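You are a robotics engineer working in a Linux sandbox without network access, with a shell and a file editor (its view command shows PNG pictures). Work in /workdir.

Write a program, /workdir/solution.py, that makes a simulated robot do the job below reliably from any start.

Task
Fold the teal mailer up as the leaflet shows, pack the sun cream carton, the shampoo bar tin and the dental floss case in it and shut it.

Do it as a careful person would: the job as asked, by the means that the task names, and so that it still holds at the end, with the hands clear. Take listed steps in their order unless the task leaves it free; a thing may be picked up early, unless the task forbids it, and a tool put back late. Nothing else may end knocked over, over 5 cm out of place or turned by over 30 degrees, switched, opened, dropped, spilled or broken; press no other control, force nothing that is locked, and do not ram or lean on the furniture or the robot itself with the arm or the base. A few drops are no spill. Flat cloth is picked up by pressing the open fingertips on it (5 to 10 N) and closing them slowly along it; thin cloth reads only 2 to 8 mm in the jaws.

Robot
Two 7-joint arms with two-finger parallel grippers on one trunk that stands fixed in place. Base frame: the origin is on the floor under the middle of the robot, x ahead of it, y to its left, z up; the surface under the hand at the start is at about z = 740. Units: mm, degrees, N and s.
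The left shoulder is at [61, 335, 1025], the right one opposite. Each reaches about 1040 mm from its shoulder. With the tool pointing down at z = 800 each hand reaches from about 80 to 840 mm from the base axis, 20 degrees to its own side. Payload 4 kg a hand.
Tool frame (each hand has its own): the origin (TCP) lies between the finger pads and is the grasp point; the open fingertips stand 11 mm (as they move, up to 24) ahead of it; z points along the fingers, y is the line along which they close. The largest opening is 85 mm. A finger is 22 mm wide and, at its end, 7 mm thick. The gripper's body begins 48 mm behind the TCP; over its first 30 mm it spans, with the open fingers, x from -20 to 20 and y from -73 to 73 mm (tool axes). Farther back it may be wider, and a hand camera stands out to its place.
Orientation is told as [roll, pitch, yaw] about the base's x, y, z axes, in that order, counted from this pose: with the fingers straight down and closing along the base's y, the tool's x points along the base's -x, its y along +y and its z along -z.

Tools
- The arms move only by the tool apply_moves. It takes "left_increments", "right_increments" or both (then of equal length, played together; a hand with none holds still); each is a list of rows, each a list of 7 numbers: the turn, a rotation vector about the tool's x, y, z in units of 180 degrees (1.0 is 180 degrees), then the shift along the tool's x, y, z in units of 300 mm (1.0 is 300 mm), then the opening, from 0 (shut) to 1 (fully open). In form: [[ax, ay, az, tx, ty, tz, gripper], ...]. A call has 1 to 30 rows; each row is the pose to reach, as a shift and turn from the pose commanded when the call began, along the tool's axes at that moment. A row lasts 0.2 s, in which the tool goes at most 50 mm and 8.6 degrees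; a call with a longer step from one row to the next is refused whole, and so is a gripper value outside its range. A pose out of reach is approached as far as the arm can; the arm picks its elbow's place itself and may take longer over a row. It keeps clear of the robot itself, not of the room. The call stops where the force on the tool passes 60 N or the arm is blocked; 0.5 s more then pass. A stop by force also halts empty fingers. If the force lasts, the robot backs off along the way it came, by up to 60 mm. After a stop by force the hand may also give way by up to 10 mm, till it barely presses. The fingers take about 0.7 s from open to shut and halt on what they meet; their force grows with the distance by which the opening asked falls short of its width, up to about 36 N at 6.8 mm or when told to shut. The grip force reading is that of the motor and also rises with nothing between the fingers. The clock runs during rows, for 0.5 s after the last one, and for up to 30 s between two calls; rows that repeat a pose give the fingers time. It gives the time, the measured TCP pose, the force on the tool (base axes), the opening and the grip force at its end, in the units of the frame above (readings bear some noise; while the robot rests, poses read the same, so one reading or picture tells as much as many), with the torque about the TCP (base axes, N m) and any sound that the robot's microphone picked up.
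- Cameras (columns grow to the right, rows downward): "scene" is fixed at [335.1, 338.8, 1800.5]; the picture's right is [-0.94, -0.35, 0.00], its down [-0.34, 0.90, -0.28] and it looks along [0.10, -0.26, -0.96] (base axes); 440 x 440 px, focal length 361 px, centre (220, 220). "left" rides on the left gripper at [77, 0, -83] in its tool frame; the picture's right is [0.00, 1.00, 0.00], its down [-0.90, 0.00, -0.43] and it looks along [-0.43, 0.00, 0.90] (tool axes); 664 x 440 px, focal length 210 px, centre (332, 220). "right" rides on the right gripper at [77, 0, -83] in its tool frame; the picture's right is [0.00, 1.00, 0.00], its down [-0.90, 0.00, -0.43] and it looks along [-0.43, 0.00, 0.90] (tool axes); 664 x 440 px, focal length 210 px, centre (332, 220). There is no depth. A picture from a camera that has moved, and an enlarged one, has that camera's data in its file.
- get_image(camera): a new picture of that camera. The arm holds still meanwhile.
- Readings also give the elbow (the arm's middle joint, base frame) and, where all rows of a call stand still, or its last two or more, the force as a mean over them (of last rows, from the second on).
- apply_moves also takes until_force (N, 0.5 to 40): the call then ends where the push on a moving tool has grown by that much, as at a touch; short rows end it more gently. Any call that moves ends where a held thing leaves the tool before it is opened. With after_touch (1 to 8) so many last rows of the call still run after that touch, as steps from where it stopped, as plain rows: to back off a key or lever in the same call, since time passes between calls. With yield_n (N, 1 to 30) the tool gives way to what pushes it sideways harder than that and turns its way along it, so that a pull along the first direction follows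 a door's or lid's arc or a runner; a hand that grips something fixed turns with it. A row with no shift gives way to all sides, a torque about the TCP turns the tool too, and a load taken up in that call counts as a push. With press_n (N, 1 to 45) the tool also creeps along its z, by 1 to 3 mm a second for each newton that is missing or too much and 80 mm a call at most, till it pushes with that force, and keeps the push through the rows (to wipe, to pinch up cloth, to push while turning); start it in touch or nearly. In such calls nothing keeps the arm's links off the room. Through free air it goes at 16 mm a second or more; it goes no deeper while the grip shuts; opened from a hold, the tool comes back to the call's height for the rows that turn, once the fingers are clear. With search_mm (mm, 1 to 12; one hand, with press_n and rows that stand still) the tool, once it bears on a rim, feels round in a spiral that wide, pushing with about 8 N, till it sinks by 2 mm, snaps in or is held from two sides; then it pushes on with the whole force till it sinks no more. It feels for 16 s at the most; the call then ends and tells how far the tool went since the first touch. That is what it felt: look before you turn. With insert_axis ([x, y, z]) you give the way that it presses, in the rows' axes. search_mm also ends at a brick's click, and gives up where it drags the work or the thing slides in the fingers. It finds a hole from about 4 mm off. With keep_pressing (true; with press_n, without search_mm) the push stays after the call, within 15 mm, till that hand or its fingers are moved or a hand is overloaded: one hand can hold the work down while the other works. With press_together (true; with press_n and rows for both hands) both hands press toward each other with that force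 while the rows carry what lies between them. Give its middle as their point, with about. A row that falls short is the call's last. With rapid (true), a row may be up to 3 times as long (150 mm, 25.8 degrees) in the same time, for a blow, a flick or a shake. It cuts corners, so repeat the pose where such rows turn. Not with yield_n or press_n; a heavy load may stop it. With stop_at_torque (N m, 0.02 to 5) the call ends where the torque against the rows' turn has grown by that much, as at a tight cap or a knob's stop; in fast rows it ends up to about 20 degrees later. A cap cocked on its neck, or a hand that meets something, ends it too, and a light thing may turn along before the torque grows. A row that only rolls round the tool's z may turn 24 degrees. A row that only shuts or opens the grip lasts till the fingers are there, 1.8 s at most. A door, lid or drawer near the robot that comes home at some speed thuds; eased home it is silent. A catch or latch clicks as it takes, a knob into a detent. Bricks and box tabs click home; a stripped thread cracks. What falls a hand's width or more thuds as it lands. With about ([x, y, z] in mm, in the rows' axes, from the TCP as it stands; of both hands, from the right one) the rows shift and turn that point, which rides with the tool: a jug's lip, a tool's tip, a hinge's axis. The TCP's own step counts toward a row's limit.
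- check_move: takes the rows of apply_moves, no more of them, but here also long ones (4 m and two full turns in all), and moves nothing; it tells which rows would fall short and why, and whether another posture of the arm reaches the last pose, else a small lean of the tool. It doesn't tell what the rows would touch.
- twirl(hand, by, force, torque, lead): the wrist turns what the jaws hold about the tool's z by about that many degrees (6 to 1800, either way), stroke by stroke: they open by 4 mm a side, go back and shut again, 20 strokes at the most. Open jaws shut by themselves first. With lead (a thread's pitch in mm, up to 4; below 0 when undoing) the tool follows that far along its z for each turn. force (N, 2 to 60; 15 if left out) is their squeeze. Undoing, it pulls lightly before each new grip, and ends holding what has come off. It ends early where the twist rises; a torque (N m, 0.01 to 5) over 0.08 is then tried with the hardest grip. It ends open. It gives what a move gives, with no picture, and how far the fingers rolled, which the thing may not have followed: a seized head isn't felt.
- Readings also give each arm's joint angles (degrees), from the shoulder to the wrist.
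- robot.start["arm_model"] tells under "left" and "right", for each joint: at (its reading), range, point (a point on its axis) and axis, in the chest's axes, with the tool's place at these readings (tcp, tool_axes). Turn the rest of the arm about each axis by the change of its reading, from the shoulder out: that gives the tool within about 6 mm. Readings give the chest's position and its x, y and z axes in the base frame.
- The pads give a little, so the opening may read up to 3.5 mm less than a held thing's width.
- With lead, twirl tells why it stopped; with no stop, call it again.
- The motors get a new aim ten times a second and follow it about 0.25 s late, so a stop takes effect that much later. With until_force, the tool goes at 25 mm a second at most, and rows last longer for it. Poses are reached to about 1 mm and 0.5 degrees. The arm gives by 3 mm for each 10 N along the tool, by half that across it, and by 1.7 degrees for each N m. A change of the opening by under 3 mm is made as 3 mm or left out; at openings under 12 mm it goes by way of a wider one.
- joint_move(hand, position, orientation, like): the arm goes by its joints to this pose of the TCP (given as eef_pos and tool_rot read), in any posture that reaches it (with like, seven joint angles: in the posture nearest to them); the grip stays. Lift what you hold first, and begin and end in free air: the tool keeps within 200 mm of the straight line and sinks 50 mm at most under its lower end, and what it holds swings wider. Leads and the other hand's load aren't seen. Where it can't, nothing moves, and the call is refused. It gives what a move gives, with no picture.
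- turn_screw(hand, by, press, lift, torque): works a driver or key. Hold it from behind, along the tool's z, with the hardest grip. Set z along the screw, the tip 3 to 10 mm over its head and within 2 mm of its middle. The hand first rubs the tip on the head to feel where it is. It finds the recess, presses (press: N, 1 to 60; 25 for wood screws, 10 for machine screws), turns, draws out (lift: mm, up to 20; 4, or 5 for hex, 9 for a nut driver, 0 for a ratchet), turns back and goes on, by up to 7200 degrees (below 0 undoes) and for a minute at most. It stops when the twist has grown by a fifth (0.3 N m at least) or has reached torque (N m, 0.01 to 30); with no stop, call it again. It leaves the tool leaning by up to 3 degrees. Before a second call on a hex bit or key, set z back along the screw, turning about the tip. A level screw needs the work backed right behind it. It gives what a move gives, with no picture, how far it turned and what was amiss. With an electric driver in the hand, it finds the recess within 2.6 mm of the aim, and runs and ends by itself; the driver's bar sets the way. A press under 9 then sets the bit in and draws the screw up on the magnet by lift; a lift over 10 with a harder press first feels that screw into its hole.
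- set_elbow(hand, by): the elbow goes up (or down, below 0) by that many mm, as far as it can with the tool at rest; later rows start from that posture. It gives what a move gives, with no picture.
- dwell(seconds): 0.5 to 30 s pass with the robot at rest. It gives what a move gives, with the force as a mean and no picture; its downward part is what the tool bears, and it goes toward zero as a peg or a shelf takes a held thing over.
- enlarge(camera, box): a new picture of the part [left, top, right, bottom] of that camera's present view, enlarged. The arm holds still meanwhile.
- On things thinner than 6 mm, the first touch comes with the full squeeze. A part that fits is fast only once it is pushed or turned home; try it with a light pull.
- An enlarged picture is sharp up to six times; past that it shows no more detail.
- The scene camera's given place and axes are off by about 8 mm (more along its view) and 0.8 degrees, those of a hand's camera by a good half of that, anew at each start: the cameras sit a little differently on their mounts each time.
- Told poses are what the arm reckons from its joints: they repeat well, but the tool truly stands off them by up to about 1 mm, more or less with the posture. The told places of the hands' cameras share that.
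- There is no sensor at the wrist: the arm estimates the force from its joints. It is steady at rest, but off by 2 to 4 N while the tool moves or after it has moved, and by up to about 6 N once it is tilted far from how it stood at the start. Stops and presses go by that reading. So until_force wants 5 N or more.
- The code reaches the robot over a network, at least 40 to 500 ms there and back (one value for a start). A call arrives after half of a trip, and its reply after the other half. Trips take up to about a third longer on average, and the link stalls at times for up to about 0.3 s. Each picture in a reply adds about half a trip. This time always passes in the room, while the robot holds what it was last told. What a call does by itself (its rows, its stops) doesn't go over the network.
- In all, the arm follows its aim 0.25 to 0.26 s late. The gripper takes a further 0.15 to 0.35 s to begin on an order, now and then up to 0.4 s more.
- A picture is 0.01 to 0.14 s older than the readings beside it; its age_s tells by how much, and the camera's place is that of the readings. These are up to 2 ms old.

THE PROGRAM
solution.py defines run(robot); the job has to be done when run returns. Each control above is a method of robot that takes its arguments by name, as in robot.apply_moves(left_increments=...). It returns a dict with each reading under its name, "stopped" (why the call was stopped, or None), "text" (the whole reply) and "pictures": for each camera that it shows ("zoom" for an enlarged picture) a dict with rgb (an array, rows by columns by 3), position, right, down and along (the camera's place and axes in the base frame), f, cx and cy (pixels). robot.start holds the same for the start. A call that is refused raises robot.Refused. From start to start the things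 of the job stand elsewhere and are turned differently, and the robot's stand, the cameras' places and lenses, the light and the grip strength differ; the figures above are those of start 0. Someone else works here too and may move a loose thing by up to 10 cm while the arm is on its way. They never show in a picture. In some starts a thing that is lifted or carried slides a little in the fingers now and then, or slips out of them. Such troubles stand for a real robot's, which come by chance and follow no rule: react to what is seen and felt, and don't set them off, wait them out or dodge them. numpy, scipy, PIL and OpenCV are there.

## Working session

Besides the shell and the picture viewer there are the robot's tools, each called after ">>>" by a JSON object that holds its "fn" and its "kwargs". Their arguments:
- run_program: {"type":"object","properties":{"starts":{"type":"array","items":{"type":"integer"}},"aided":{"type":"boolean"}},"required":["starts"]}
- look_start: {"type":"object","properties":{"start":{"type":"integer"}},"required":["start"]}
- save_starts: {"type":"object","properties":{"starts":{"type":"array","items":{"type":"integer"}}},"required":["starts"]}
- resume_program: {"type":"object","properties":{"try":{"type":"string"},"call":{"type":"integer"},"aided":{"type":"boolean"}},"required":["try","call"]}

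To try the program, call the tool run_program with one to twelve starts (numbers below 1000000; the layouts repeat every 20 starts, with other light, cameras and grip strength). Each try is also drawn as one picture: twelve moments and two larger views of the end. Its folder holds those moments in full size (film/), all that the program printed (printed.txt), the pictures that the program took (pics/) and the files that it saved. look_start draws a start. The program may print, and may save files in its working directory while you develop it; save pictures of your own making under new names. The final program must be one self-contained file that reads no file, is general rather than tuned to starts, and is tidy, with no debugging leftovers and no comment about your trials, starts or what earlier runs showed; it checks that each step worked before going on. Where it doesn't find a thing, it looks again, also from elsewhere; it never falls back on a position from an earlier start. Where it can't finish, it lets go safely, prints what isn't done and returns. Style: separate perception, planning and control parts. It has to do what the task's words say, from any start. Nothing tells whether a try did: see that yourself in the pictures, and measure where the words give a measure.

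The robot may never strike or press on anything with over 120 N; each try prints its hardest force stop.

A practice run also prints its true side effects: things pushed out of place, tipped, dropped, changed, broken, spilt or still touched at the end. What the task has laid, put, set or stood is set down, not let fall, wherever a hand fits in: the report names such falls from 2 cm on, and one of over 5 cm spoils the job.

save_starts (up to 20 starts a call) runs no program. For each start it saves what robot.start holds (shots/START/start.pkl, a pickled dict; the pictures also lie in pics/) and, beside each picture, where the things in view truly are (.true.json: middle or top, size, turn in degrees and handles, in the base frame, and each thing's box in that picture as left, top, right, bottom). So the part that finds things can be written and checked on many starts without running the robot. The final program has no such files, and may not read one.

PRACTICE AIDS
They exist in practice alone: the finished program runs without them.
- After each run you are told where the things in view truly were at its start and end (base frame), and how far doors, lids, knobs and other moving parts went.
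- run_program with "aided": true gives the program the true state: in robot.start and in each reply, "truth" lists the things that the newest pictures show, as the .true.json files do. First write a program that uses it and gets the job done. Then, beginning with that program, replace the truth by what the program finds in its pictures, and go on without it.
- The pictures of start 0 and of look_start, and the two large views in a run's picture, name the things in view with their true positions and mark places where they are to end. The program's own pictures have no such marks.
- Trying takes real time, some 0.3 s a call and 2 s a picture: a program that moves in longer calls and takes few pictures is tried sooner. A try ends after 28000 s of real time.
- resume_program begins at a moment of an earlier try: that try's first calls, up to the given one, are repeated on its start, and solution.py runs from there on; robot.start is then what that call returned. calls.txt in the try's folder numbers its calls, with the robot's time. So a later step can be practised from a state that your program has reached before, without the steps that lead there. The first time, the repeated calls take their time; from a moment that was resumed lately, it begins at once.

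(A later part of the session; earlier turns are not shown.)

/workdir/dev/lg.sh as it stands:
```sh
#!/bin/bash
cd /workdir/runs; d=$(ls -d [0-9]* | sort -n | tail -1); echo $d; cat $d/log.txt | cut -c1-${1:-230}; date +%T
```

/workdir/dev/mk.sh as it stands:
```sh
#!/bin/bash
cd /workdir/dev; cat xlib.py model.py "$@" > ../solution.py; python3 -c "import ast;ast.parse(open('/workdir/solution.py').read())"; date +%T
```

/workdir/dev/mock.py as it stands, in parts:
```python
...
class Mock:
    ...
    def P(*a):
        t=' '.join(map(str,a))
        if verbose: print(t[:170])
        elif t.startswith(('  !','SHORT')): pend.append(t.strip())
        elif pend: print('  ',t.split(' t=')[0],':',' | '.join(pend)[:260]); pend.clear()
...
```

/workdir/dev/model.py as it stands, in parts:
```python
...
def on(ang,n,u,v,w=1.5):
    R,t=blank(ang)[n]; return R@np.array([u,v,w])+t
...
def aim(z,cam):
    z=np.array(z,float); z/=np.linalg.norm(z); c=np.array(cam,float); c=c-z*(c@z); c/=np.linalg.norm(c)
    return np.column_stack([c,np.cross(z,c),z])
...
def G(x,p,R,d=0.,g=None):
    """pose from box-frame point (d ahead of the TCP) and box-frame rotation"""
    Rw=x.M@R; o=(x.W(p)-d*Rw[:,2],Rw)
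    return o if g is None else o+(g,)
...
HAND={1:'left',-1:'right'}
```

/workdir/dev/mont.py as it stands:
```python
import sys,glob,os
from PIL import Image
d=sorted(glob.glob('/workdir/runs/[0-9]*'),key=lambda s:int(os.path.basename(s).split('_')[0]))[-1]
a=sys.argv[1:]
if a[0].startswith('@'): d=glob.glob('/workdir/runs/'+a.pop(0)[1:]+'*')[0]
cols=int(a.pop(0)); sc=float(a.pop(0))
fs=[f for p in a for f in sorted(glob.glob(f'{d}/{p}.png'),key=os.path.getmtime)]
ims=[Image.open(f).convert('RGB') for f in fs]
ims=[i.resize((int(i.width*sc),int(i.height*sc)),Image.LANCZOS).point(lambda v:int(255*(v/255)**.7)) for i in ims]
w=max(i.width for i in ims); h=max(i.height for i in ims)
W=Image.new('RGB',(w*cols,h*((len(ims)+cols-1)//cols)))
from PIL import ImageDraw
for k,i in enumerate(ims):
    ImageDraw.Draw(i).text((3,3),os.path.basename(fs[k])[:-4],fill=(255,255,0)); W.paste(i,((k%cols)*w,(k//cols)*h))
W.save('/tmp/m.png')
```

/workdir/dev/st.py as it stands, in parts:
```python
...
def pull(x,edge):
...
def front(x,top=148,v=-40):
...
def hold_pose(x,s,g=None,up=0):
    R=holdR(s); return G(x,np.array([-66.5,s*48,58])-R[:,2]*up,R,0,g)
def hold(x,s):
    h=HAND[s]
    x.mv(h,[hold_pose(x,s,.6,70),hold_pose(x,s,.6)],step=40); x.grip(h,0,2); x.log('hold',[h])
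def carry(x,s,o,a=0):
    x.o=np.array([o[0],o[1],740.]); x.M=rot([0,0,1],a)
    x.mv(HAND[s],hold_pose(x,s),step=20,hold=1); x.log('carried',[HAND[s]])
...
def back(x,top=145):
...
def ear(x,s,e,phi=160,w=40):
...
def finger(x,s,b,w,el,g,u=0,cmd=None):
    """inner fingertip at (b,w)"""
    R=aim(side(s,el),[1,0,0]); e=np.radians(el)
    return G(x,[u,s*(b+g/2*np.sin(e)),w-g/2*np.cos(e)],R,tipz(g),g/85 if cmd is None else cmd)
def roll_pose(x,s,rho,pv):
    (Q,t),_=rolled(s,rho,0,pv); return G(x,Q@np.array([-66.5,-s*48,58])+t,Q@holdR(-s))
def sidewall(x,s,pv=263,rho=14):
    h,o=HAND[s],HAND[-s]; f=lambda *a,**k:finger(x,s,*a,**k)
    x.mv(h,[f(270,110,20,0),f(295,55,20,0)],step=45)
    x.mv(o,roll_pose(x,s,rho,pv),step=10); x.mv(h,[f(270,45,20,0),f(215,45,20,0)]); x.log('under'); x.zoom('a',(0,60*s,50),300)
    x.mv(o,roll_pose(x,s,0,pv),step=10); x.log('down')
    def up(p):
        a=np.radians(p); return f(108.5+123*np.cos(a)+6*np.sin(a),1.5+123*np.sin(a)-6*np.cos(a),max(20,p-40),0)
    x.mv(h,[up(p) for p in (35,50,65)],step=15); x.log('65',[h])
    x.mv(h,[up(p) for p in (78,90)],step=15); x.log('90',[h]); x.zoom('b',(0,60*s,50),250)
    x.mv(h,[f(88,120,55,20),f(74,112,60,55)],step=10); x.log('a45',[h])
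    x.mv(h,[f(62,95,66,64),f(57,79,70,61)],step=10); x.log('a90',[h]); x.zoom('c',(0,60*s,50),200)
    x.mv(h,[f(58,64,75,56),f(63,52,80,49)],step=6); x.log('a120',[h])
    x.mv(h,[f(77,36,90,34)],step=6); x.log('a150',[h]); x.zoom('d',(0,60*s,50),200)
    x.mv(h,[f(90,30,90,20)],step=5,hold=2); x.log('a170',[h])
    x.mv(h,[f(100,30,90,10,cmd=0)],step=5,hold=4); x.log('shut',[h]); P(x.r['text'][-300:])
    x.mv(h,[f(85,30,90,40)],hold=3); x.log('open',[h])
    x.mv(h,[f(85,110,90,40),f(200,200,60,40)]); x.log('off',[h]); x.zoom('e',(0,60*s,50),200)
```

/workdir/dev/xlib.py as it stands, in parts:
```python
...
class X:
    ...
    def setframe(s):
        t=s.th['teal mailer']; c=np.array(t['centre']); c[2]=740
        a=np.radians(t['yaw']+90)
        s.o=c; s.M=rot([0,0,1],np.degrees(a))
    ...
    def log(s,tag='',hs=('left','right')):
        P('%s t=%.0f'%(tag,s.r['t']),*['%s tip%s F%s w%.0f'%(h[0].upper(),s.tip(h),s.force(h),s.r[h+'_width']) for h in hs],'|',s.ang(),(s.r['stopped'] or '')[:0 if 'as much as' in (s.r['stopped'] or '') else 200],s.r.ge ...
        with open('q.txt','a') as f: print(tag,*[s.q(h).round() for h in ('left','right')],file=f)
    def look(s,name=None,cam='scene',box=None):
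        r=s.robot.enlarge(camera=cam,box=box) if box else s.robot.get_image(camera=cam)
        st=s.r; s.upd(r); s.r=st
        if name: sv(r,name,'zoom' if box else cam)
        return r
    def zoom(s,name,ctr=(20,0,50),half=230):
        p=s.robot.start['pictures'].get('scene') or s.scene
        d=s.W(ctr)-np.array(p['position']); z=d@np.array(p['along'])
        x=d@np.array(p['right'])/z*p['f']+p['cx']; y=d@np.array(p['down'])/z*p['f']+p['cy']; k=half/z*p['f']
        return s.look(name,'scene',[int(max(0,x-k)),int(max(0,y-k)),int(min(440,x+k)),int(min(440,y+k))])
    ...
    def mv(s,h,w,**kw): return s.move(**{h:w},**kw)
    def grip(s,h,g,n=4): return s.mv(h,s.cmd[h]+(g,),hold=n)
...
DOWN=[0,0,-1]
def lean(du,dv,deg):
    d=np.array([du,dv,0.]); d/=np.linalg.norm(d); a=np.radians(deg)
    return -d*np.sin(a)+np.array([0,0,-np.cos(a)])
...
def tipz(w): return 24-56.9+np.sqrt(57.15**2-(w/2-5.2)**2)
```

```bash
cd /workdir/dev; ./lg.sh 220; python3 mont.py 3 1 a b c d e
```

```text
026_start3
ear swept t=87 L tip[68.2 61.  37.4] F[1.2 0.9 2.4] w70 | B=76 F=90 Lid=-22 lBE=131 lFE=-1 rFE=-1 | box [0. 0. 2.] yaw -78 tilt 0  
ear squeezed t=89 L tip[59.2 61.9 39.6] F[ 2.5 -0.3  2.7] w20 | B=88 F=90 Lid=-21 lBE=159 lFE=-1 rFE=-1 | box [-1.   0.2  2. ] yaw -78 tilt 0  
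ear done t=92 L tip[ 60.8 178.5  35.7] F[ 1.2 -1.7  1.9] w85 | B=72 F=90 lBE=84 lFE=-1 rFE=-1 rW=1 | box [0. 0. 2.] yaw -78 tilt 0  
ear swept t=99 L tip[-67.6  60.3  37.2] F[ 2.2 -0.1  1. ] w70 | B=68 F=90 lBE=84 lFE=140 rBE=-1 rFE=-1 rW=1 | box [0. 0. 2.] yaw -78 tilt 0  
ear squeezed t=101 L tip[-58.3  61.3  39.2] F[ 1.9 -0.2  2.4] w20 | B=68 F=90 lBE=84 lFE=160 rBE=-1 rFE=-1 rW=1 | box [0. 0. 2.] yaw -78 tilt 0  
ear done t=104 L tip[-60.6 178.7  36. ] F[ 1.4 -0.6  1.6] w85 | B=67 F=90 lBE=84 lFE=84 rBE=-1 rFE=-1 rW=1 | box [-1.   0.2  1. ] yaw -78 tilt 0  
under t=110 L tip[  0.8 215.5  44.6] F[2.4 0.1 2.8] w0 R tip[-66.1 -52.4  89.2] F[-1.2  2.1 -2.3] w3 | B=67 F=81 lBE=84 lFE=84 rBE=-1 rFE=-1 rO=2 rW=6 | box [-1.2 -5.9 54. ] yaw -78 tilt 17  
down t=113 L tip[  0.7 216.   44.6] F[ 2.  -0.5  1.6] w0 R tip[-65.7 -35.9  37.8] F[-0.4 -1.7 -1. ] w3 | B=66 F=90 lBE=84 lFE=84 lI=5 lO=22 lW=6 rBE=-1 rFE=-1 rO=1 rW=1 | box [0.2 1.  3. ] yaw -78 tilt 1  
65 t=115 L tip[ -0.2 166.7 110.3] F[ 1.3 -0.5  2.1] w0 | B=66 F=90 lBE=84 lFE=88 lI=5 lO=59 lW=6 rFE=-1 rO=1 rW=1 | box [0. 0. 2.] yaw -78 tilt 0  
90 t=117 L tip[  0.1 115.4 124.4] F[0.2 0.2 0.5] w0 | B=66 F=90 lBE=87 lFE=89 lI=5 lO=85 lW=5 rFE=-1 rO=1 rW=1 | box [0. 0. 2.] yaw -78 tilt 0  
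a45 t=119 L tip[ 0.8 96.6 95.1] F[-0.3 -0.   3.9] w56 | B=66 F=90 lBE=95 lFE=90 lI=14 lO=90 lW=32 rFE=-1 rO=0 rW=1 | box [0. 0. 2.] yaw -79 tilt 0  
a90 t=120 L tip[ 0.5 84.8 64.7] F[-0.8  1.5  5.3] w62 | B=66 F=90 lBE=94 lFE=90 lI=64 lO=90 lW=27 rFE=-1 rO=0 rW=1 | box [-0.2 -1.   1. ] yaw -79 tilt 0  
a120 t=122 L tip[ 0.7 80.4 56.8] F[ -5.8 -10.4  31.7] w62 | B=66 F=90 lBE=90 lFE=90 lI=94 lO=90 lW=8 rFE=-1 rO=0 rW=1 | box [0. 0. 1.] yaw -79 tilt 0  
a150 t=124 L tip[ 1.1 92.4 37.9] F[-0.1  1.3  3.7] w60 | B=66 F=89 lBE=89 lFE=90 lI=85 lO=89 lW=15 rFE=-1 rW=1 | box [-0.1  4.1  2. ] yaw -77 tilt 0 stopped in row 2 (left hand): the held thing left the tool; the command
a170 t=126 L tip[ 1.8 94.8 35.6] F[-1.  -7.9 11.6] w60 | B=67 F=89 lBE=89 lFE=90 lI=89 lO=89 lW=12 rFE=-1 rW=1 | box [0.3 6.1 2. ] yaw -77 tilt 0 stopped in row 5 (left hand): the held thing left the tool; the commanded 
shut t=128 L tip[ 1.7 98.7 35.1] F[-0.1 -8.4 10.3] w60 | B=67 F=89 lBE=89 lFE=90 lI=88 lO=89 lW=13 rFE=-1 rW=1 | box [ 0.1 10.2  2. ] yaw -77 tilt 0 stopped in row 5 (left hand): the held thing left the tool; the command
2, -220.1, 1294.2]
left joints allow a turn about the tool's z of: [270.0, -230.0]
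chest position: [-0.1, -0.2, 1024.8]
chest axes: [[1.0, 0.0, 0.0001], [0.0, 1.0, 0.0001], [-0.0001, -0.0001, 1.0]]
stopped in row 5 (left hand): the held thing left the tool; the commanded pose is now the measured one
open t=129 L tip[  1.5 100.4  33.9] F[-1.2 -7.1 13. ] w60 | B=67 F=89 lBE=89 lFE=90 lI=89 lO=89 lW=13 rFE=-1 rW=1 | box [ 0.5 12.2  2. ] yaw -77 tilt 0 stopped in row 3 (left hand): the held thing left the tool; the comm
off t=130 L tip[  0.9 105.4  82.8] F[-1.4  1.   0.1] w44 | B=66 F=89 lBE=87 lFE=89 lI=55 lO=84 lW=19 rFE=-1 rO=0 rW=1 | box [ 0.3 11.2  2. ] yaw -77 tilt 0 stopped in row 3 (left hand): the held thing left the tool; the 
05:52:51
```

View /tmp/m.png

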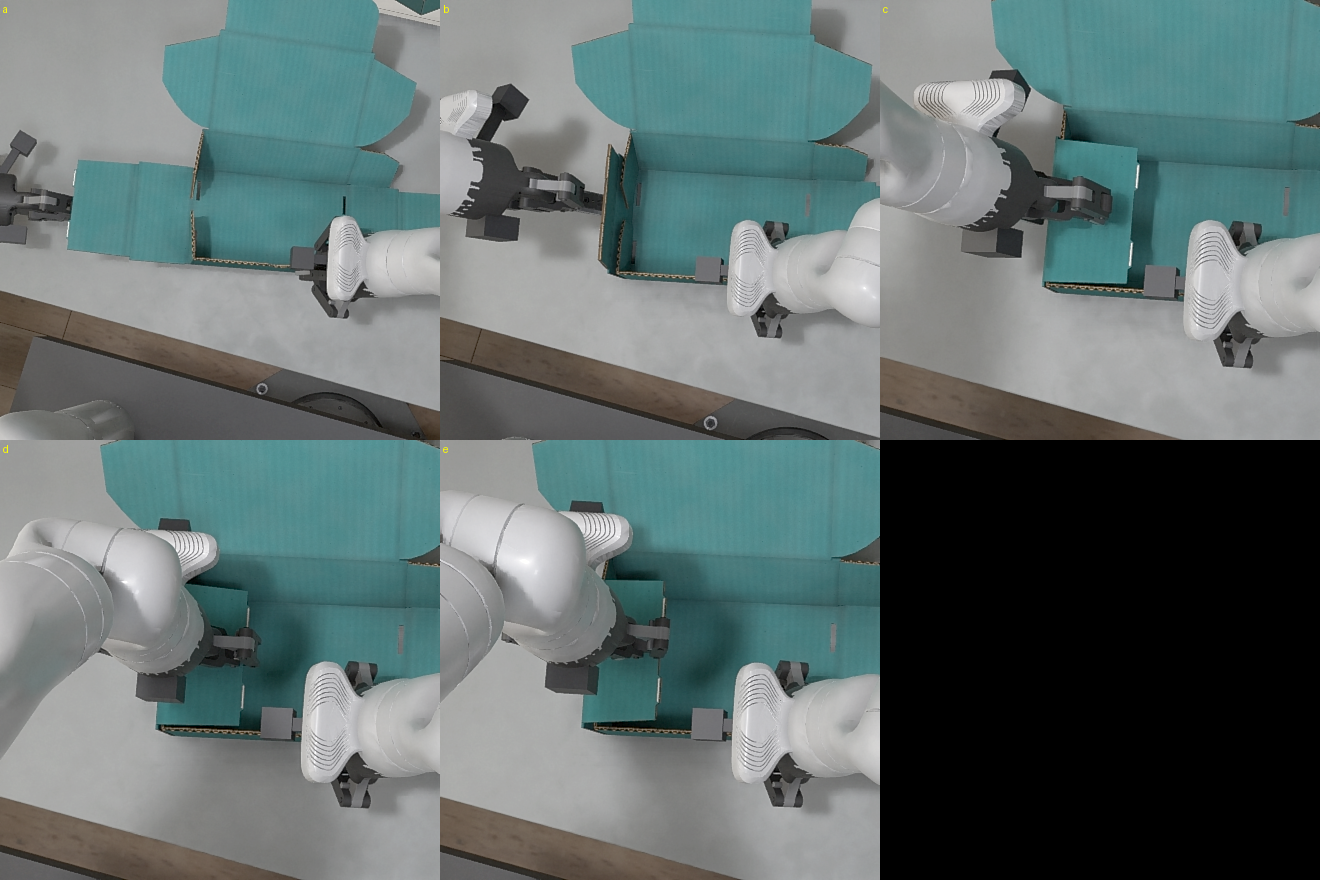

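```bash
cd /workdir; cat runs/026_start3/calls.txt | cut -c1-110 | sed -n 30,64p; cut -c1-200 runs/024_start3/log.txt; cat runs/026_start3/q.txt
```

```text
30 68.3 s apply_moves
31 68.5 s enlarge
32 74.3 s dwell
33 76.7 s apply_moves
34 78.5 s apply_moves
35 80.5 s apply_moves
36 80.6 s get_image
37 83.5 s apply_moves
38 87.2 s apply_moves
39 89.2 s apply_moves
40 92.1 s apply_moves
41 94.9 s apply_moves
42 99.3 s apply_moves
43 101.2 s apply_moves
44 104.0 s apply_moves
45 107.5 s apply_moves
46 109.3 s apply_moves
47 110.5 s apply_moves
48 110.7 s enlarge
49 112.7 s apply_moves
50 115.0 s apply_moves
51 116.6 s apply_moves
52 116.7 s enlarge
53 118.6 s apply_moves
54 120.0 s apply_moves
55 120.1 s enlarge
56 121.7 s apply_moves
57 123.5 s apply_moves
58 123.6 s enlarge
59 125.6 s apply_moves
60 127.6 s apply_moves
61 129.1 s apply_moves
62 130.1 s apply_moves
63 130.2 s enlarge
down {1: 1, -1: -1} t=12 L tip[ 86.  212.1   2.6] F[-0.5 -1.3  1. ] w0 R tip[ -85.3 -210.1    3.2] F[ 0.8 -0.4 -2.6] w0 |  | box [0. 0. 1.] yaw -119 tilt 0  
pulled t=17 L tip[ 72.1 212.3   2.6] F[ 0.3 -0.3 -0.1] w0 R tip[ -70.3 -210.9    3. ] F[-1.   1.2 -2.5] w0 |  | box [0.  6.7 1. ] yaw -91 tilt 0  
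up t=19 L tip[ 80.9 214.4 120.3] F[ 0.4 -0.5 -1.2] w0 R tip[ -80.1 -214.1  119.9] F[ 0.4 -2.  -2.5] w0 |  | box [0.  6.7 1. ] yaw -91 tilt 0  
 t=19 L tip[ 80.9 214.4 120.3] F[ 0.4 -0.5 -1.2] w0 R tip[ -80.1 -214.1  119.9] F[ 0.4 -2.  -2.5] w0 |  | box [0.  6.7 1. ] yaw -91 tilt 0  
press t=25 L tip[ 45.2 -29.4   9.9] F[-1.   3.5 25.3] w0 R tip[-158.4  -38.5   58.9] F[-1.1  2.1 -1.9] w0 |  | box [0. 0. 1.] yaw -91 tilt 0  
arc t=28 L tip[ 45.5 -29.4   9.9] F[-1.   4.1 30.7] w0 R tip[-105.5  -38.1   33.9] F[-6.7  0.1 -2.3] w0 | F=61 | box [1. 0. 1.] yaw -91 tilt 0  
push t=30 L tip[ 45.6 -29.5   9.9] F[-0.9  4.1 30.5] w0 R tip[-37.1 -38.7  35.2] F[-7.9 -4.   6.7] w0 | F=141 lFE=-11 rFE=-11 | box [1. 0. 1.] yaw -91 tilt 0  
held t=36 L tip[ 45.6 -29.5   9.9] F[-0.8  4.1 30.5] w0 R tip[-36.6 -38.6  34.7] F[-7.4 -3.5  5. ] w0 | F=142 lFE=-13 rFE=-13 | box [1. 0. 1.] yaw -91 tilt 0  
rel t=39 L tip[ 45.7 -29.5   9.9] F[-0.9  3.9 30.7] w0 R tip[-110.7  -38.8  130.8] F[-1.8  0.3 -1.9] w0 | F=82 lFE=-1 rFE=-1 | box [1. 0. 1.] yaw -91 tilt 0  
SHORT left 11 [-33.   22.3   1.4 106.1 -26.3  71.5  47.9]
away t=44 L tip[ 57.6 228.5 189.7] F[ 1.3 -1.2 -0.4] w0 R tip[-110.3  -38.8  130.9] F[-1.7  1.3 -1.5] w0 | F=82 lFE=-1 rFE=-1 | box [1. 0. 1.] yaw -91 tilt 0  
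hold t=49 R tip[-65.8 -37.4  36.5] F[-0.8  0.8 -3.4] w3 | F=90 lFE=-1 rFE=-1 | box [ 0. -1.  2.] yaw -91 tilt 0  
carried t=51 R tip[-65.4 -38.4  36.8] F[-2.1 -0.2 -2.2] w3 | F=90 lFE=-1 rFE=-1 | box [ 0.6 -2.2  2. ] yaw -78 tilt 0  
 t=51 L tip[ 40.7 203.1 189.5] F[ 0.9 -0.5 -0.4] w0 R tip[-65.4 -38.4  36.8] F[-2.1 -0.2 -2.2] w3 | F=90 lFE=-1 rFE=-1 | box [ 0.6 -2.2  2. ] yaw -78 tilt 0  
rolled t=55 L tip[210.3 182.8 165.1] F[ 1.9 -1.4  1.4] w59 R tip[-65.9 -60.4 104.3] F[-0.8  4.1 -5.4] w3 | F=83 lFE=-1 rFE=-1 rI=3 rO=2 rW=3 | box [ -0.5 -12.2  75. ] yaw -78 tilt 19  
wing t=59 L tip[209.9 116.   83.3] F[ 2.2 -1.4  2.5] w3 R tip[-65.9 -60.4 104.2] F[-1.5  1.1 -5.5] w3 | F=82 lFE=-1 lG=1 rFE=-1 rI=4 rO=2 rW=4 | box [ -0.3 -11.2  73. ] yaw -78 tilt 19  
40 t=62 L tip[171.3 125.6 107. ] F[8.2 1.7 3.6] w3 R tip[-69.7 -38.5  36.6] F[-7.5 -3.6 -1. ] w3 | B=14 F=99 Lid=25 lFE=-1 lG=10 rFE=-1 rO=1 rW=1 | box [-5.3 -0.9 11. ] yaw -77 tilt 8  
90 t=65 L tip[ 68.1 124.9 147.6] F[6.5 0.1 2.4] w3 R tip[-67.8 -38.6  36.5] F[-5.1 -2.5 -1.8] w3 | B=84 F=90 Lid=8 lO=1 rFE=-1 rO=1 rW=1 | box [-2.2 -0.6  2. ] yaw -77 tilt 0  
130 t=67 L tip[ 13.8 124.4 135.1] F[ 2.7  2.  11.4] w4 R tip[-73.2 -38.3  36.3] F[-2.8 -1.  -2.7] w3 | B=124 F=80 Lid=-28 lFE=-1 lG=-1 lO=0 rFE=-1 rG=1 rO=1 | box [-2.2 -0.6  2. ] yaw -77 tilt 0  
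top t=68 L tip[ -0.8 124.2 122.7] F[ 2.7  3.  17.3] w4 R tip[-72.8 -38.5  36.5] F[-3.4 -0.2 -2.5] w3 | B=138 F=80 Lid=-41 lBE=-4 lFE=-1 lG=-1 rFE=-1 rG=1 rO=-1 | box [-2.2 -0.6  2. ] yaw -77 tilt 0  
held t=74 L tip[ -0.9 124.2 121.4] F[ 2.2  2.  13.9] w3 R tip[-72.7 -38.4  36.5] F[-3.4 -0.2 -2.8] w3 | B=140 F=80 Lid=-43 lBE=-8 lFE=-1 lG=-1 rFE=-1 rG=1 rO=-0 | box [-2.2 -0.6  2. ] yaw -77 tilt 0  
back t=77 L tip[110.2 123.2 138.3] F[ 2.6 -1.1  3.3] w3 R tip[-65.2 -38.4  37. ] F[-1.3  0.4 -2.9] w3 | B=85 F=90 Lid=-25 lBE=-1 rBE=-1 rFE=-1 rW=1 | box [ 0.8 -1.2  2. ] yaw -78 tilt 0  
let go t=80 L tip[110.2 202.6 137.5] F[ 3.  -2.7  1.8] w60 R tip[-65.1 -38.4  37. ] F[-0.7  1.3 -2.1] w3 | B=70 F=90 lBE=-1 lFE=-1 rBE=-1 rFE=-1 rW=1 | box [ 0.8 -1.2  2. ] yaw -78 tilt 0  
ear swept [-62.  78. -36. 107. -36.  49. 152.] [ 19.  51. -45. 102.  37.  27.  22.]
ear squeezed [-63.  78. -36. 109. -36.  48. 154.] [ 19.  51. -46. 102.  37.  27.  23.]
ear done [-69.  76. -29.  97. -28.  66. 150.] [ 19.  51. -45. 102.  37.  27.  22.]
ear swept [-81.  86. -41. 128. -14.  30. 146.] [ 19.  51. -46. 102.  37.  27.  22.]
ear squeezed [-81.  85. -42. 127. -15.  32. 145.] [ 19.  51. -45. 102.  37.  27.  22.]
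ear done [-89.  79. -37. 114.  -9.  56. 145.] [ 20.  51. -45. 102.  37.  27.  22.]
under [-68.  66. -14. 105. -33.  70.  73.] [  2.  53. -58. 110.  35.  19.  31.]
down [-68.  66. -14. 105. -33.  70.  73.] [ 20.  51. -45. 103.  36.  26.  23.]
65 [-64.  52. -17. 116. -38.  66.  69.] [ 20.  51. -45. 103.  36.  26.  23.]
90 [-47.  28. -18. 127. -41.  48.  52.] [ 20.  51. -44. 103.  36.  26.  23.]
a45 [-35.  26. -18. 130. -40.  36.  42.] [ 20.  51. -44. 103.  36.  26.  22.]
a90 [-19.  26. -13. 131. -35.  26.  28.] [ 20.  51. -44. 103.  36.  26.  22.]
a120 [ -0.  24.  -1. 130. -25.  24.  10.] [ 20.  51. -44. 102.  36.  26.  22.]
a150 [ 20.  28.  13. 128. -15.  25.  -6.] [ 20.  51. -45. 102.  37.  26.  23.]
a170 [ 18.  28.  12. 129. -15.  24.  -6.] [ 20.  51. -44. 102.  37.  26.  23.]
shut [ 17.  28.  12. 129. -15.  24.  -4.] [ 21.  51. -44. 102.  37.  26.  23.]
open [ 16.  28.  11. 129. -15.  24.  -4.] [ 21.  51. -44. 102.  37.  25.  23.]
off [ 20.  21.  16. 126. -11.  34.  -8.] [ 22.  51. -44. 102.  37.  26.  22.]
```

```bash
cd /workdir/dev; cat edge.py; python3 edge.py; ls -la /tmp/*.png | tail -5
```

```text
import pickle,numpy as np,cv2
ims=[]
for s in range(20):
    st=pickle.load(open(f'/workdir/shots/{s}/start.pkl','rb'))
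    X,Y=np.meshgrid(np.arange(1000,50,-4.),np.arange(800,-600,-4.),indexing='ij'); P=np.dstack([X,Y,X*0+740])
    p=st['pictures']['scene']; d=P-np.array(p['position']); z=d@np.array(p['along'])
    x=(d@np.array(p['right']))/z*p['f']+p['cx']-.5; y=(d@np.array(p['down']))/z*p['f']+p['cy']-.5
    im=cv2.remap(p['rgb'],x.astype('f'),y.astype('f'),cv2.INTER_LINEAR); im=(255*(im/255)**.7).astype(np.uint8)
    for xx in (255,160): im[int((1000-xx)/4),::6]=(255,0,0)
    cv2.putText(im,str(s),(5,15),0,.5,(255,255,0)); ims.append(im)
cv2.imwrite('/tmp/m.png',np.vstack([np.hstack(ims[i:i+4]) for i in range(0,20,4)])[...,::-1])
-rw-r--r-- 1 agent agent  795439 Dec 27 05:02 /tmp/a.png
-rw-r--r-- 1 agent agent 1816714 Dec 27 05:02 /tmp/b.png
-rw-r--r-- 1 agent agent 1705113 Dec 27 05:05 /tmp/g.png
-rw-r--r-- 1 agent agent 2179385 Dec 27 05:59 /tmp/m.png
-rw-r--r-- 1 agent agent 2661714 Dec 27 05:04 /tmp/o.png
```

View /tmp/m.png

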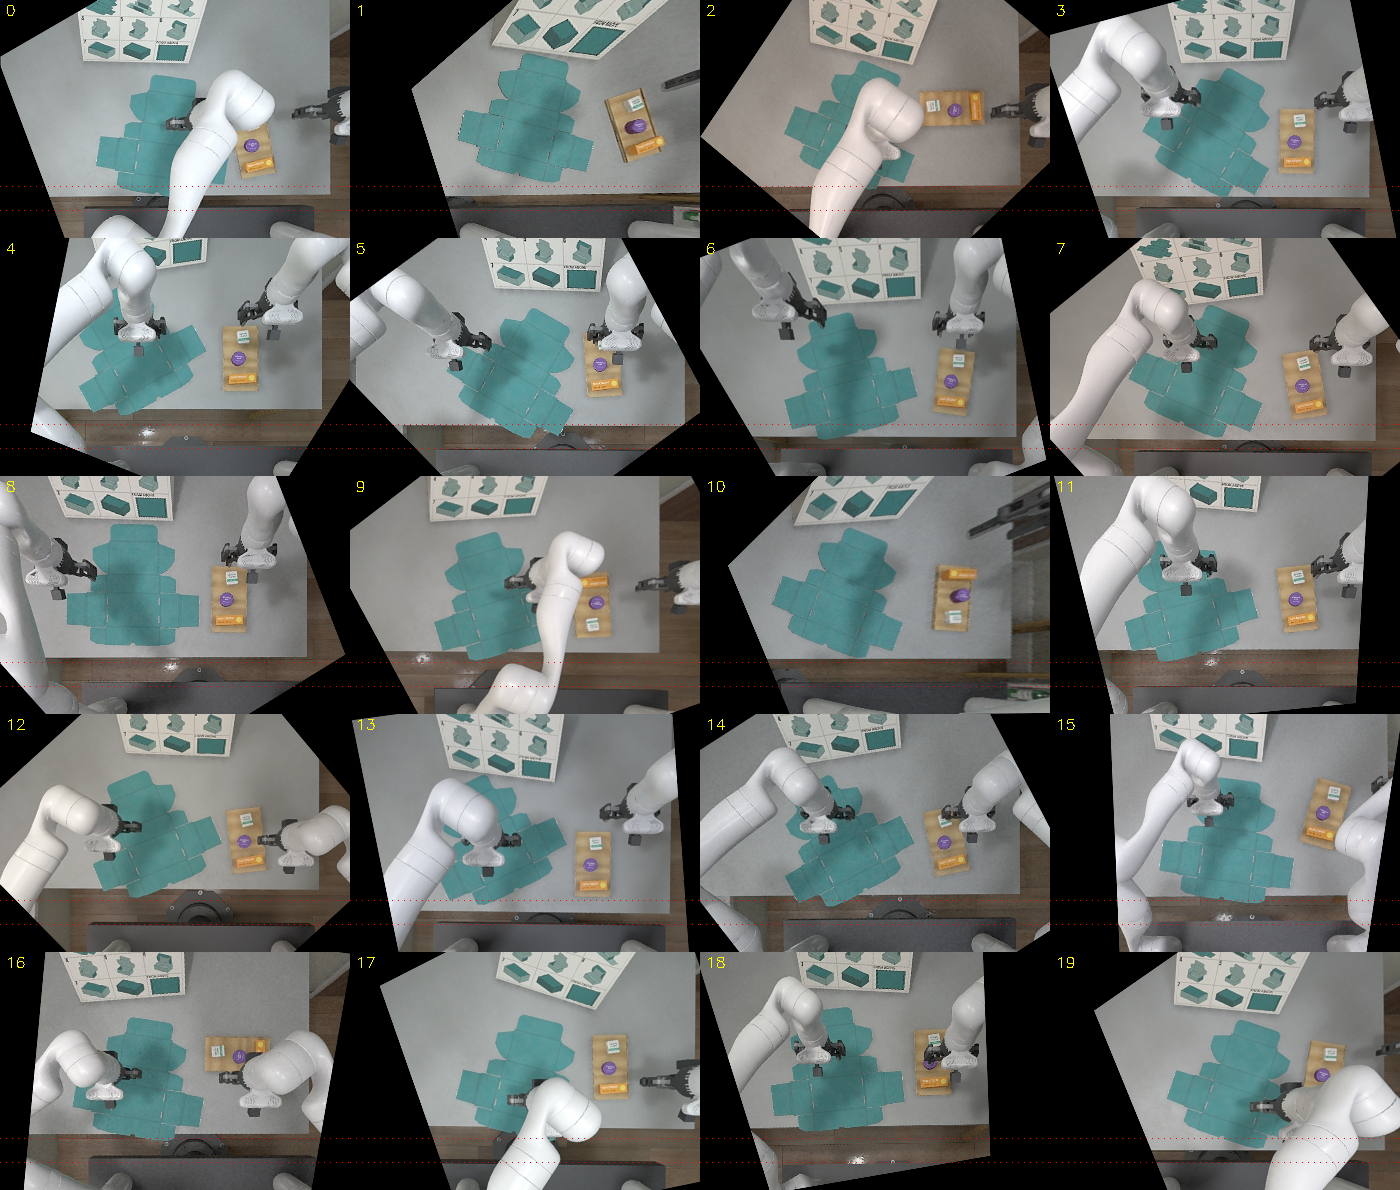

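```bash
cd /workdir/dev; python3 - <<'E'
s=open('st.py').read()
i=s.index('def sidewall')
s=s[:i]+'''def park(x,s,g=None):
    return G(x,[0,s*270,200],aim(lean(0,s,35),[0,-s,0]),0,g)
def release(x,s):
    h=HAND[s]; x.grip(h,.5,2); x.mv(h,[hold_pose(x,s,.5,90),park(x,s,.5)],step=45); x.log('released',[h])
def grab(x,s):
    h=HAND[s]; x.mv(h,[park(x,s,.6),hold_pose(x,s,.6,90),hold_pose(x,s,.6)],step=45); x.grip(h,0,2); x.log('hold',[h])
def wall_up(x,s,p,u=0):
    a=np.radians(p); return finger(x,s,108.5+123*np.cos(a)+6*np.sin(a),1.5+123*np.sin(a)-6*np.cos(a),max(20,p-40),0,u)
def lift_wall(x,s,roll):
    h,o=HAND[s],HAND[-s]; f=lambda *a,**k:finger(x,s,*a,**k)
    x.mv(h,[f(270,110,20,0),f(295,60,20,0)],step=45)
    x.mv(o,roll(1),step=10); x.mv(h,[f(270,45,20,0),f(215,45,20,0)]); x.log('under')
    x.mv(o,roll(0),step=10); x.log('down')
    x.mv(h,[wall_up(x,s,p) for p in (35,50,65,78,90)],step=15); x.log('90',[h])
def earpress(x,s):
    h=HAND[s]; R=aim(DOWN,[0,-s,0]); g=76
    def at(B,dw=0):
        p=on({'B':B},'B',66.5+67.4,0,1.5+32); return G(x,[p[0]-g/2,s*107,p[2]+dw],R,tipz(g),g/85)
    x.mv(h,[at(66,90),at(66,8)],step=45)
    x.mv(h,[at(66,0),at(72,-1.5),at(78,-2),at(83,-2),at(87,-2)],step=5,hold=2); x.log('earpress')
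def roll_wall(x,s,u=-8):
    h=HAND[s]; f=lambda *a,**k:finger(x,s,*a,u=u,**k)
    x.mv(h,[f(88,120,55,20),f(74,112,60,55)],step=10); x.log('a45')
    x.mv(h,[f(62,95,66,64),f(57,79,70,61)],step=10); x.log('a90'); x.zoom('c',(0,60*s,50),200)
    x.mv(h,[f(58,64,75,56),f(63,52,80,49)],step=6); x.log('a120')
    x.mv(h,[f(77,36,90,34)],step=6); x.log('a150'); x.zoom('d',(0,60*s,50),200)
    x.mv(h,[f(90,30,90,20)],step=5,hold=2); x.log('a170')
    x.mv(h,[f(100,30,90,10,cmd=0)],step=5,hold=4); x.log('shut'); P(x.r['text'][-300:])
'''
open('st.py','w').write(s)
E
cat > e13.py <<'E'
def run(robot):
    x=X(robot)
    if getattr(robot,'mock',None) is True:
        x.setframe(); pull(x,222); front(x); hold(x,-1); carry(x,-1,(400,x.o[1]+20),12); back(x); ear(x,1,1); ear(x,1,-1)
    else:
        x.scene=x.look()['pictures']['scene']; x.setframe(); x.cmd['right']=hold_pose(x,-1)
    x.mv('left',park(x,1),step=45)
    carry(x,-1,(440,240),0); release(x,-1); grab(x,1)
    x.look()
    ear(x,-1,1); ear(x,-1,-1)
    lift_wall(x,-1,lambda k:roll_pose(x,1,0,0) if 0 else roll_pose(x,-1,14*k,263))
    x.mv('right',[wall_up(x,-1,p) for p in (70,50,35)]+[finger(x,-1,290,80,20,0),finger(x,-1,290,170,30,0)],step=30); x.log('lifted'); x.zoom('a',(0,0,50),300)
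    release(x,1); grab(x,-1); earpress(x,1); x.zoom('b',(0,0,50),300); release(x,-1)
    x.mv('right',[finger(x,-1,290,170,30,0),finger(x,-1,280,65,20,0),wall_up(x,-1,28)],step=45)
    x.mv('right',[wall_up(x,-1,p,-8) for p in (35,50,65,78,90)],step=15); x.log('90')
    roll_wall(x,-1)
    f=lambda *a,**k:finger(x,-1,*a,u=-8,**k)
    x.grip('right',.5,3); x.mv('right',[f(85,30,90,40)]); x.log('open')
    x.mv('right',[f(85,110,90,40),f(200,200,60,40)]); x.log('off'); x.zoom('e',(0,0,50),250)
E
./mk.sh st.py e13.py; OMP_NUM_THREADS=1 python3 mock.py 3; tail -30 q.txt
```

```text
06:00:14
start 3
ear done [-82.  87. -52.  98.  -3.  59. 126.] [ 18.  52. -47. 103.  41.  27.  19.]
ear swept [-87.  93. -50. 129.  10.  28. 121.] [ 18.  52. -47. 103.  41.  27.  19.]
ear squeezed [-87.  93. -51. 128.  10.  29. 120.] [ 18.  52. -47. 103.  41.  27.  19.]
ear done [-98.  89. -52. 114.  11.  54. 122.] [ 18.  52. -47. 103.  41.  27.  19.]
carried [-94.  41. -70. 112.   5.  61. 102.] [ 29.  54. -40.  91.  38.  30.   8.]
released [-94.  41. -70. 112.   5.  61. 102.] [-26.  47. -73. 108.  26.  36.  40.]
hold [-48.  43. -49. 128.  23.  25.  76.] [-26.  47. -73. 108.  26.  36.  40.]
ear swept [-48.  43. -49. 128.  23.  25.  76.] [-15. 104. -77.  91.  30.  10.  78.]
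ear squeezed [-48.  43. -49. 128.  23.  25.  76.] [-15. 104. -76.  94.  29.   8.  78.]
ear done [-48.  43. -49. 128.  23.  25.  76.] [-31. 105. -75.  99.  29.  18.  83.]
ear swept [-48.  43. -49. 128.  23.  25.  76.] [-12. 100. -64. 115.  30. -18.  75.]
ear squeezed [-48.  43. -49. 128.  23.  25.  76.] [-13.  99. -64. 114.  32. -16.  73.]
ear done [-48.  43. -49. 128.  23.  25.  76.] [-33. 102. -63. 121.  40.  -5.  74.]
under [-69.  52. -64. 122.  16.  40.  90.] [-35.  92. -64. 114.  -9.   8.  25.]
down [-48.  43. -49. 128.  23.  25.  76.] [-35.  92. -64. 114.  -9.   8.  25.]
90 [-48.  43. -49. 128.  23.  25.  76.] [  9.  43. -37. 103. -28.  19.  -7.]
lifted [-48.  43. -49. 128.  23.  25.  76.] [-42.  59. -65. 118. -22.  23.  16.]
released [-75.  54. -65.  83.  14.  80. 104.] [-42.  59. -65. 118. -22.  23.  16.]
hold [-75.  54. -65.  83.  14.  80. 104.] [ 33.  51. -33.  91.  27.  27.  17.]
earpress [-34.  38. -45. 116.  39.  43.  55.] [ 33.  51. -33.  91.  27.  27.  17.]
released [-34.  38. -45. 116.  39.  43.  55.] [-24.  42. -67. 108.  15.  34.  50.]
90 [-34.  38. -45. 116.  39.  43.  55.] [ 11.  41. -34. 105. -36.  20.  -1.]
a45 [-34.  38. -45. 116.  39.  43.  55.] [ 29.  41. -16.  97. -29.  27. -16.]
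a90 [-34.  38. -45. 116.  39.  43.  55.] [ 43.  44.  -3.  88. -21.  35. -29.]
a120 [-34.  38. -45. 116.  39.  43.  55.] [ 52.  48.   6.  79. -15.  46. -38.]
a150 [-34.  38. -45. 116.  39.  43.  55.] [ 57.  53.  11.  69. -10.  58. -45.]
a170 [-34.  38. -45. 116.  39.  43.  55.] [ 57.  53.  11.  71. -10.  57. -45.]
shut [-34.  38. -45. 116.  39.  43.  55.] [ 57.  53.  11.  72. -10.  57. -44.]
open [-34.  38. -45. 116.  39.  43.  55.] [ 57.  53.  11.  72. -10.  56. -44.]
off [-34.  38. -45. 116.  39.  43.  55.] [ 22.  24.  -7. 104. -36.  43.  -3.]
```

>>> {"fn": "resume_program", "kwargs": {"try": "026_start3", "call": 44, "aided": true}}

```text
start 3: the program ran to its end; ended at 201 s after 46 calls; force stops 0; side effects: post box left front ear is still touched; post box left back ear is still touched; picture: runs/027_start3/film.png
truly, at the start (base frame, mm): teal mailer middle [399.0, 183.0, 741.0], turned -119.0 degrees; sun cream carton middle [351.0, -182.0, 756.0], turned -88.0 degrees; teal mailer inside top [402.0, 181.0, 743.0], turned -119.0 degrees; shampoo bar tin middle [431.0, -170.0, 755.0], turned -99.0 degrees; dental floss case middle [516.0, -191.0, 754.0], turned -85.0 degrees; toiletry board middle [436.0, -183.0, 745.0], turned -91.0 degrees; teal mailer left back ear middle [553.0, 252.0, 741.0], turned to 0.0 degrees (shut 90.0, open 0.0); teal mailer left outer wall middle [469.0, 310.0, 741.0], turned to 0.0 degrees (shut 90.0, open 0.0); teal mailer back wall middle [489.0, 133.0, 741.0], turned to -0.0 degrees (shut 90.0, open 0.0); teal mailer left wall top middle [489.0, 344.0, 741.0], turned to 0.0 degrees (shut 90.0, open 0.0); teal mailer left lid wing middle [639.0, 192.0, 741.0], turned to 0.0 degrees (shut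 90.0, open 0.0); teal mailer left inner wall middle [508.0, 379.0, 741.0], turned to 0.0 degrees (shut 90.0, open 0.0); teal mailer lid middle [578.0, 84.0, 741.0], turned to 0.0 degrees (shut 90.0, open 0.0); teal mailer left front ear middle [375.0, 350.0, 741.0], turned to -0.0 degrees (shut 90.0, open 0.0); teal mailer right lid wing middle [518.0, -26.0, 741.0], turned to 0.0 degrees (shut 90.0, open 0.0); teal mailer front wall middle [309.0, 233.0, 741.0], turned to 0.0 degrees (shut 90.0, open 0.0)
truly, at the end (base frame, mm): teal mailer middle [441.0, 238.0, 741.0], turned -90.0 degrees; sun cream carton middle [351.0, -182.0, 756.0], turned -88.0 degrees; teal mailer inside top [445.0, 238.0, 743.0], turned -90.0 degrees; shampoo bar tin middle [431.0, -170.0, 755.0], turned -99.0 degrees; dental floss case middle [516.0, -191.0, 754.0], turned -85.0 degrees; teal mailer left back ear middle [479.0, 348.0, 778.0], turned to 80.2 degrees (shut 90.0, open 0.0); teal mailer left front ear middle [404.0, 348.0, 777.0], turned to 80.1 degrees (shut 90.0, open 0.0); teal mailer left outer wall middle [441.0, 383.0, 742.0], turned to 0.6 degrees (shut 90.0, open 0.0); teal mailer left lid wing middle [537.0, 363.0, 875.0], turned to 0.3 degrees (shut 90.0, open 0.0); teal mailer left wall top middle [441.0, 423.0, 742.0], turned to 0.8 degrees (shut 90.0, open 0.0); teal mailer back wall middle [509.0, 239.0, 778.0], turned to 87.8 degrees (shut 90.0, open 0.0); teal mailer front wall middle [374.0, 238.0, 778.0], turned to 89.1 degrees (shut 90.0, open 0.0); teal mailer left inner wall middle [441.0, 462.0, 744.0], turned to 0.9 degrees (shut 90.0, open 0.0); teal mailer lid middle [537.0, 239.0, 874.0], turned to -21.5 degrees (shut 90.0, open 0.0); teal mailer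 right inner wall middle [442.0, 114.0, 825.0], turned to 38.9 degrees (shut 90.0, open 0.0); teal mailer right lid wing middle [537.0, 114.0, 875.0], turned to 0.9 degrees (shut 90.0, open 0.0)
truly, parts that move: teal mailer left back ear turns from 90 (shut) to 0 (open) degrees: 0 at the start, -0.7 to 159 on the way, 80.2 at the end; teal mailer left outer wall turns from 90 (shut) to 0 (open) degrees: 0 at the start, 0 to 7.6 on the way, 0.6 at the end; teal mailer back wall turns from 90 (shut) to 0 (open) degrees: -0 at the start, -0 to 89.4 on the way, 87.8 at the end; teal mailer left wall top turns from 90 (shut) to 0 (open) degrees: 0 at the start, 0 to 3 on the way, 0.8 at the end; teal mailer left lid wing turns from 90 (shut) to 0 (open) degrees: 0 at the start, 0 to 0.3 on the way, 0.3 at the end; teal mailer left inner wall turns from 90 (shut) to 0 (open) degrees: 0 at the start, 0 to 1 on the way, 0.9 at the end; teal mailer lid turns from 90 (shut) to 0 (open) degrees: 0 at the start, -22 to 0 on the way, -21.5 at the end; teal mailer left front ear turns from 90 (shut) to 0 (open) degrees: -0 at the start, -0.9 to 159.8 on the way, 80.1 at the end
```

```bash
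cd /workdir/dev; ./lg.sh 250; python3 mont.py 3 1 a b c d e
```

```text
027_start3
carried t=108 R tip[-66.1 -36.4  37. ] F[-1.5  1.9 -1.8] w3 | B=65 F=90 lBE=84 lFE=84 rBE=-1 rFE=-1 rI=1 rW=1 | box [0. 0. 2.] yaw -90 tilt 0  
released t=111 R tip[   0.2 -254.8  181.1] F[-2.   0.  -2.5] w43 | lBE=84 lFE=84 rBE=-1 rFE=-1 rG=1 rI=1 rW=1 | box [0. 0. 1.] yaw -90 tilt 0  
hold t=116 L tip[-66.6  38.2  36.5] F[ 0.5 -1.1  1.7] w3 | B=64 F=90 lBE=83 lFE=84 rFE=-1 rI=1 rW=1 | box [0. 1. 2.] yaw -90 tilt 0  
ear swept t=122 R tip[ 69.3 -57.   39.6] F[-0.5 -0.5 -3.2] w70 | B=77 F=90 Lid=-22 lBE=83 lFE=84 rBE=133 rFE=-1 rG=1 rW=1 | box [1. 2. 2.] yaw -90 tilt 0  
ear squeezed t=124 R tip[ 60.  -58.4  40.8] F[-0.1  2.  -2.6] w18 | B=89 F=90 Lid=-21 lBE=83 lFE=84 rBE=162 rFE=-1 rG=1 rW=1 | box [0. 2. 2.] yaw -90 tilt 0  
ear done t=127 R tip[  61.4 -174.8   36.4] F[-3.3  2.8 -4. ] w85 | B=72 F=90 lBE=83 lFE=84 rBE=86 rFE=-1 rG=1 rI=1 rW=1 | box [0. 1. 2.] yaw -90 tilt 0  
ear swept t=133 R tip[-67.6 -56.8  39.4] F[-0.2  2.3 -4.1] w70 | B=69 F=90 lBE=83 lFE=84 rBE=86 rFE=142 rI=1 rW=1 | box [0. 1. 2.] yaw -90 tilt 0  
ear squeezed t=135 R tip[-57.1 -57.4  41. ] F[-1.6  1.6 -3.8] w20 | B=68 F=90 lBE=83 lFE=84 rBE=86 rFE=161 rI=1 rW=1 | box [1. 1. 2.] yaw -90 tilt 0  
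ear done t=137 R tip[ -61.1 -174.1   36.9] F[-0.9  1.7 -5.7] w85 | B=68 F=90 lBE=83 lFE=84 rBE=85 rFE=85 rI=1 rW=1 | box [1. 1. 2.] yaw -90 tilt 0  
under t=144 L tip[-65.9  54.   88.9] F[-1.1 -0.1 -0.2] w3 R tip[   0.2 -212.8   45.6] F[ 1.5  1.8 -4.1] w0 | B=67 F=77 lBE=83 lFE=84 lO=8 lW=3 rBE=85 rFE=85 rI=1 rW=1 | box [-1.  6. 50.] yaw -90 tilt 19  
down t=146 L tip[-65.6  38.3  36.4] F[ 0.1 -0.3  2.5] w3 R tip[   0.3 -212.7   45.2] F[ 0.8  1.1 -4.8] w0 | B=66 F=90 lBE=83 lFE=84 lO=1 lW=1 rBE=85 rFE=85 rI=5 rO=23 rW=6 | box [1. 2. 2.] yaw -90 tilt 0  
90 t=150 R tip[   1.  -112.8  125.3] F[-2.3  0.2 -3.8] w0 | B=66 F=90 lBE=83 lFE=84 lO=0 rBE=88 rFE=89 rG=1 rI=4 rO=86 rW=5 | box [1. 2. 2.] yaw -90 tilt 0  
lifted t=154 L tip[-65.9  38.3  36.2] F[ 0.2 -0.7  0.9] w3 R tip[   1.4 -288.7  170.6] F[ 0.6  0.3 -3.8] w0 | B=66 F=90 lBE=83 lFE=84 lO=0 lW=1 rBE=86 rFE=86 rI=1 rO=40 rW=1 | box [1. 1. 2.] yaw -90 tilt 0  
released t=158 L tip[  0.7 256.2 179.6] F[ 0.1 -0.3  0.4] w43 | lBE=83 lFE=84 lI=1 lO=0 lW=1 rG=1 rI=1 rO=39 rW=1 | box [1. 1. 1.] yaw -90 tilt 0  
hold t=165 R tip[-65.  -36.6  37. ] F[-0.8 -0.1 -3. ] w3 | B=66 F=90 lBE=83 lFE=84 lI=1 rBE=86 rFE=86 rI=1 rO=39 rW=1 | box [1. 1. 2.] yaw -90 tilt 0  
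earpress t=170 L tip[  2.  105.9  60.3] F[ 1.2 -0.4  5.6] w77 R tip[-65.  -36.8  36.8] F[-0.3  1.  -3.3] w3 | B=88 F=90 lBE=83 lFE=83 lW=1 rBE=86 rFE=86 rO=39 rW=1 | box [1. 1. 2.] yaw -90 tilt 0  
released t=175 R tip[   0.3 -253.5  181.5] F[ 2.  -0.6 -4.9] w43 | B=88 F=89 Lid=-22 lBE=82 lFE=82 lI=1 lW=1 rI=1 rW=1 | box [1. 1. 1.] yaw -90 tilt 0  
90 t=183 L tip[  1.7 105.8  60.8] F[0.5 0.9 6.1] w77 R tip[  -6.4 -112.8  126.4] F[-1.4 -0.1 -5.2] w0 | lBE=83 lFE=83 lW=1 rBE=89 rFE=89 rG=1 rI=4 rO=87 rW=4 | box [1. 1. 2.] yaw -90 tilt 0  
a45 t=185 L tip[  1.4 105.   60.8] F[ 0.3 -0.4  6.2] w77 R tip[ -7.  -94.5  96.8] F[-0.6 -2.8 -3.7] w56 | lBE=87 lFE=87 lO=1 lW=1 rBE=90 rFE=90 rG=1 rI=13 rO=90 rW=32 | box [1. 2. 4.] yaw -90 tilt 1  
a90 t=187 L tip[  1.4 105.2  60.8] F[0.1 0.  6.2] w77 R tip[ -6.9 -82.3  65.6] F[-0.2  0.6 -0.6] w61 | lBE=86 lFE=86 lO=0 lW=1 rBE=90 rFE=90 rG=1 rI=11 rO=90 rW=74 | box [1. 3. 1.] yaw -90 tilt 0  
a120 t=188 L tip[  1.5 105.3  60.8] F[ 0.6 -0.2  6.4] w77 R tip[ -6.8 -84.6  47.8] F[-0.4  2.4  1.9] w49 | F=89 lBE=86 lFE=86 lO=0 lW=1 rBE=90 rFE=90 rI=19 rO=89 rW=99 | box [1. 3. 1.] yaw -90 tilt 0  
a150 t=190 L tip[  1.4 105.2  60.8] F[ 0.4 -0.2  6.3] w77 R tip[ -7.3 -91.7  37.7] F[-1.6  2.6  2. ] w34 | F=89 lBE=85 lFE=86 lO=0 lW=1 rBE=90 rFE=90 rI=47 rO=89 rW=99 | box [1. 3. 1.] yaw -90 tilt 0  
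a170 t=192 L tip[  1.5 105.2  60.8] F[0.5 0.  6.3] w77 R tip[ -7.1 -97.1  33.2] F[-1.   2.5 -0.4] w22 | F=89 lBE=85 lFE=85 lO=0 lW=1 rBE=90 rFE=90 rI=64 rO=89 rW=98 | box [1. 2. 1.] yaw -90 tilt 0  
shut t=194 L tip[  1.2 105.1  60.8] F[-0.1 -0.5  6.6] w77 R tip[  -6.6 -100.5   33.7] F[-1.   3.7  1.1] w21 | F=89 lBE=82 lFE=82 lW=1 rBE=90 rFE=90 rI=73 rO=89 rW=92 | box [1. 0. 1.] yaw -90 tilt 0  
0.7
right_finger_force: 24.7
right_joint angles: [55.6, 52.4, 8.9, 71.7, -9.2, 55.6, -44.9]
right_elbow: [253.0, -58.0, 1281.1]
right joints allow a turn about the tool's z of: [160.0, -260.0]
chest position: [-0.1, -0.1, 1024.8]
chest axes: [[1.0, 0.0, 0.0001], [0.0, 1.0, 0.0], [-0.0001, 0.0, 1.0]]
open t=198 L tip[  1.3 105.2  60.8] F[-0.1 -0.5  6.7] w77 R tip[  -6.9 -102.6   29.3] F[-1.8  3.4 -1.8] w40 | F=89 lBE=81 lFE=81 lW=1 rBE=90 rFE=90 rI=66 rO=89 rW=90 | box [1. 0. 1.] yaw -90 tilt 0  
off t=201 L tip[  1.2 105.4  60.6] F[-0.3  0.4  6.3] w77 R tip[  -6.6 -214.5  189.7] F[-0.7 -0.8 -4. ] w40 | B=88 F=89 Lid=-22 lBE=80 lFE=80 lI=1 lO=1 lW=1 rG=1 rI=39 | box [ 1. -2.  1.] yaw -90 tilt 0  
06:02:30
```

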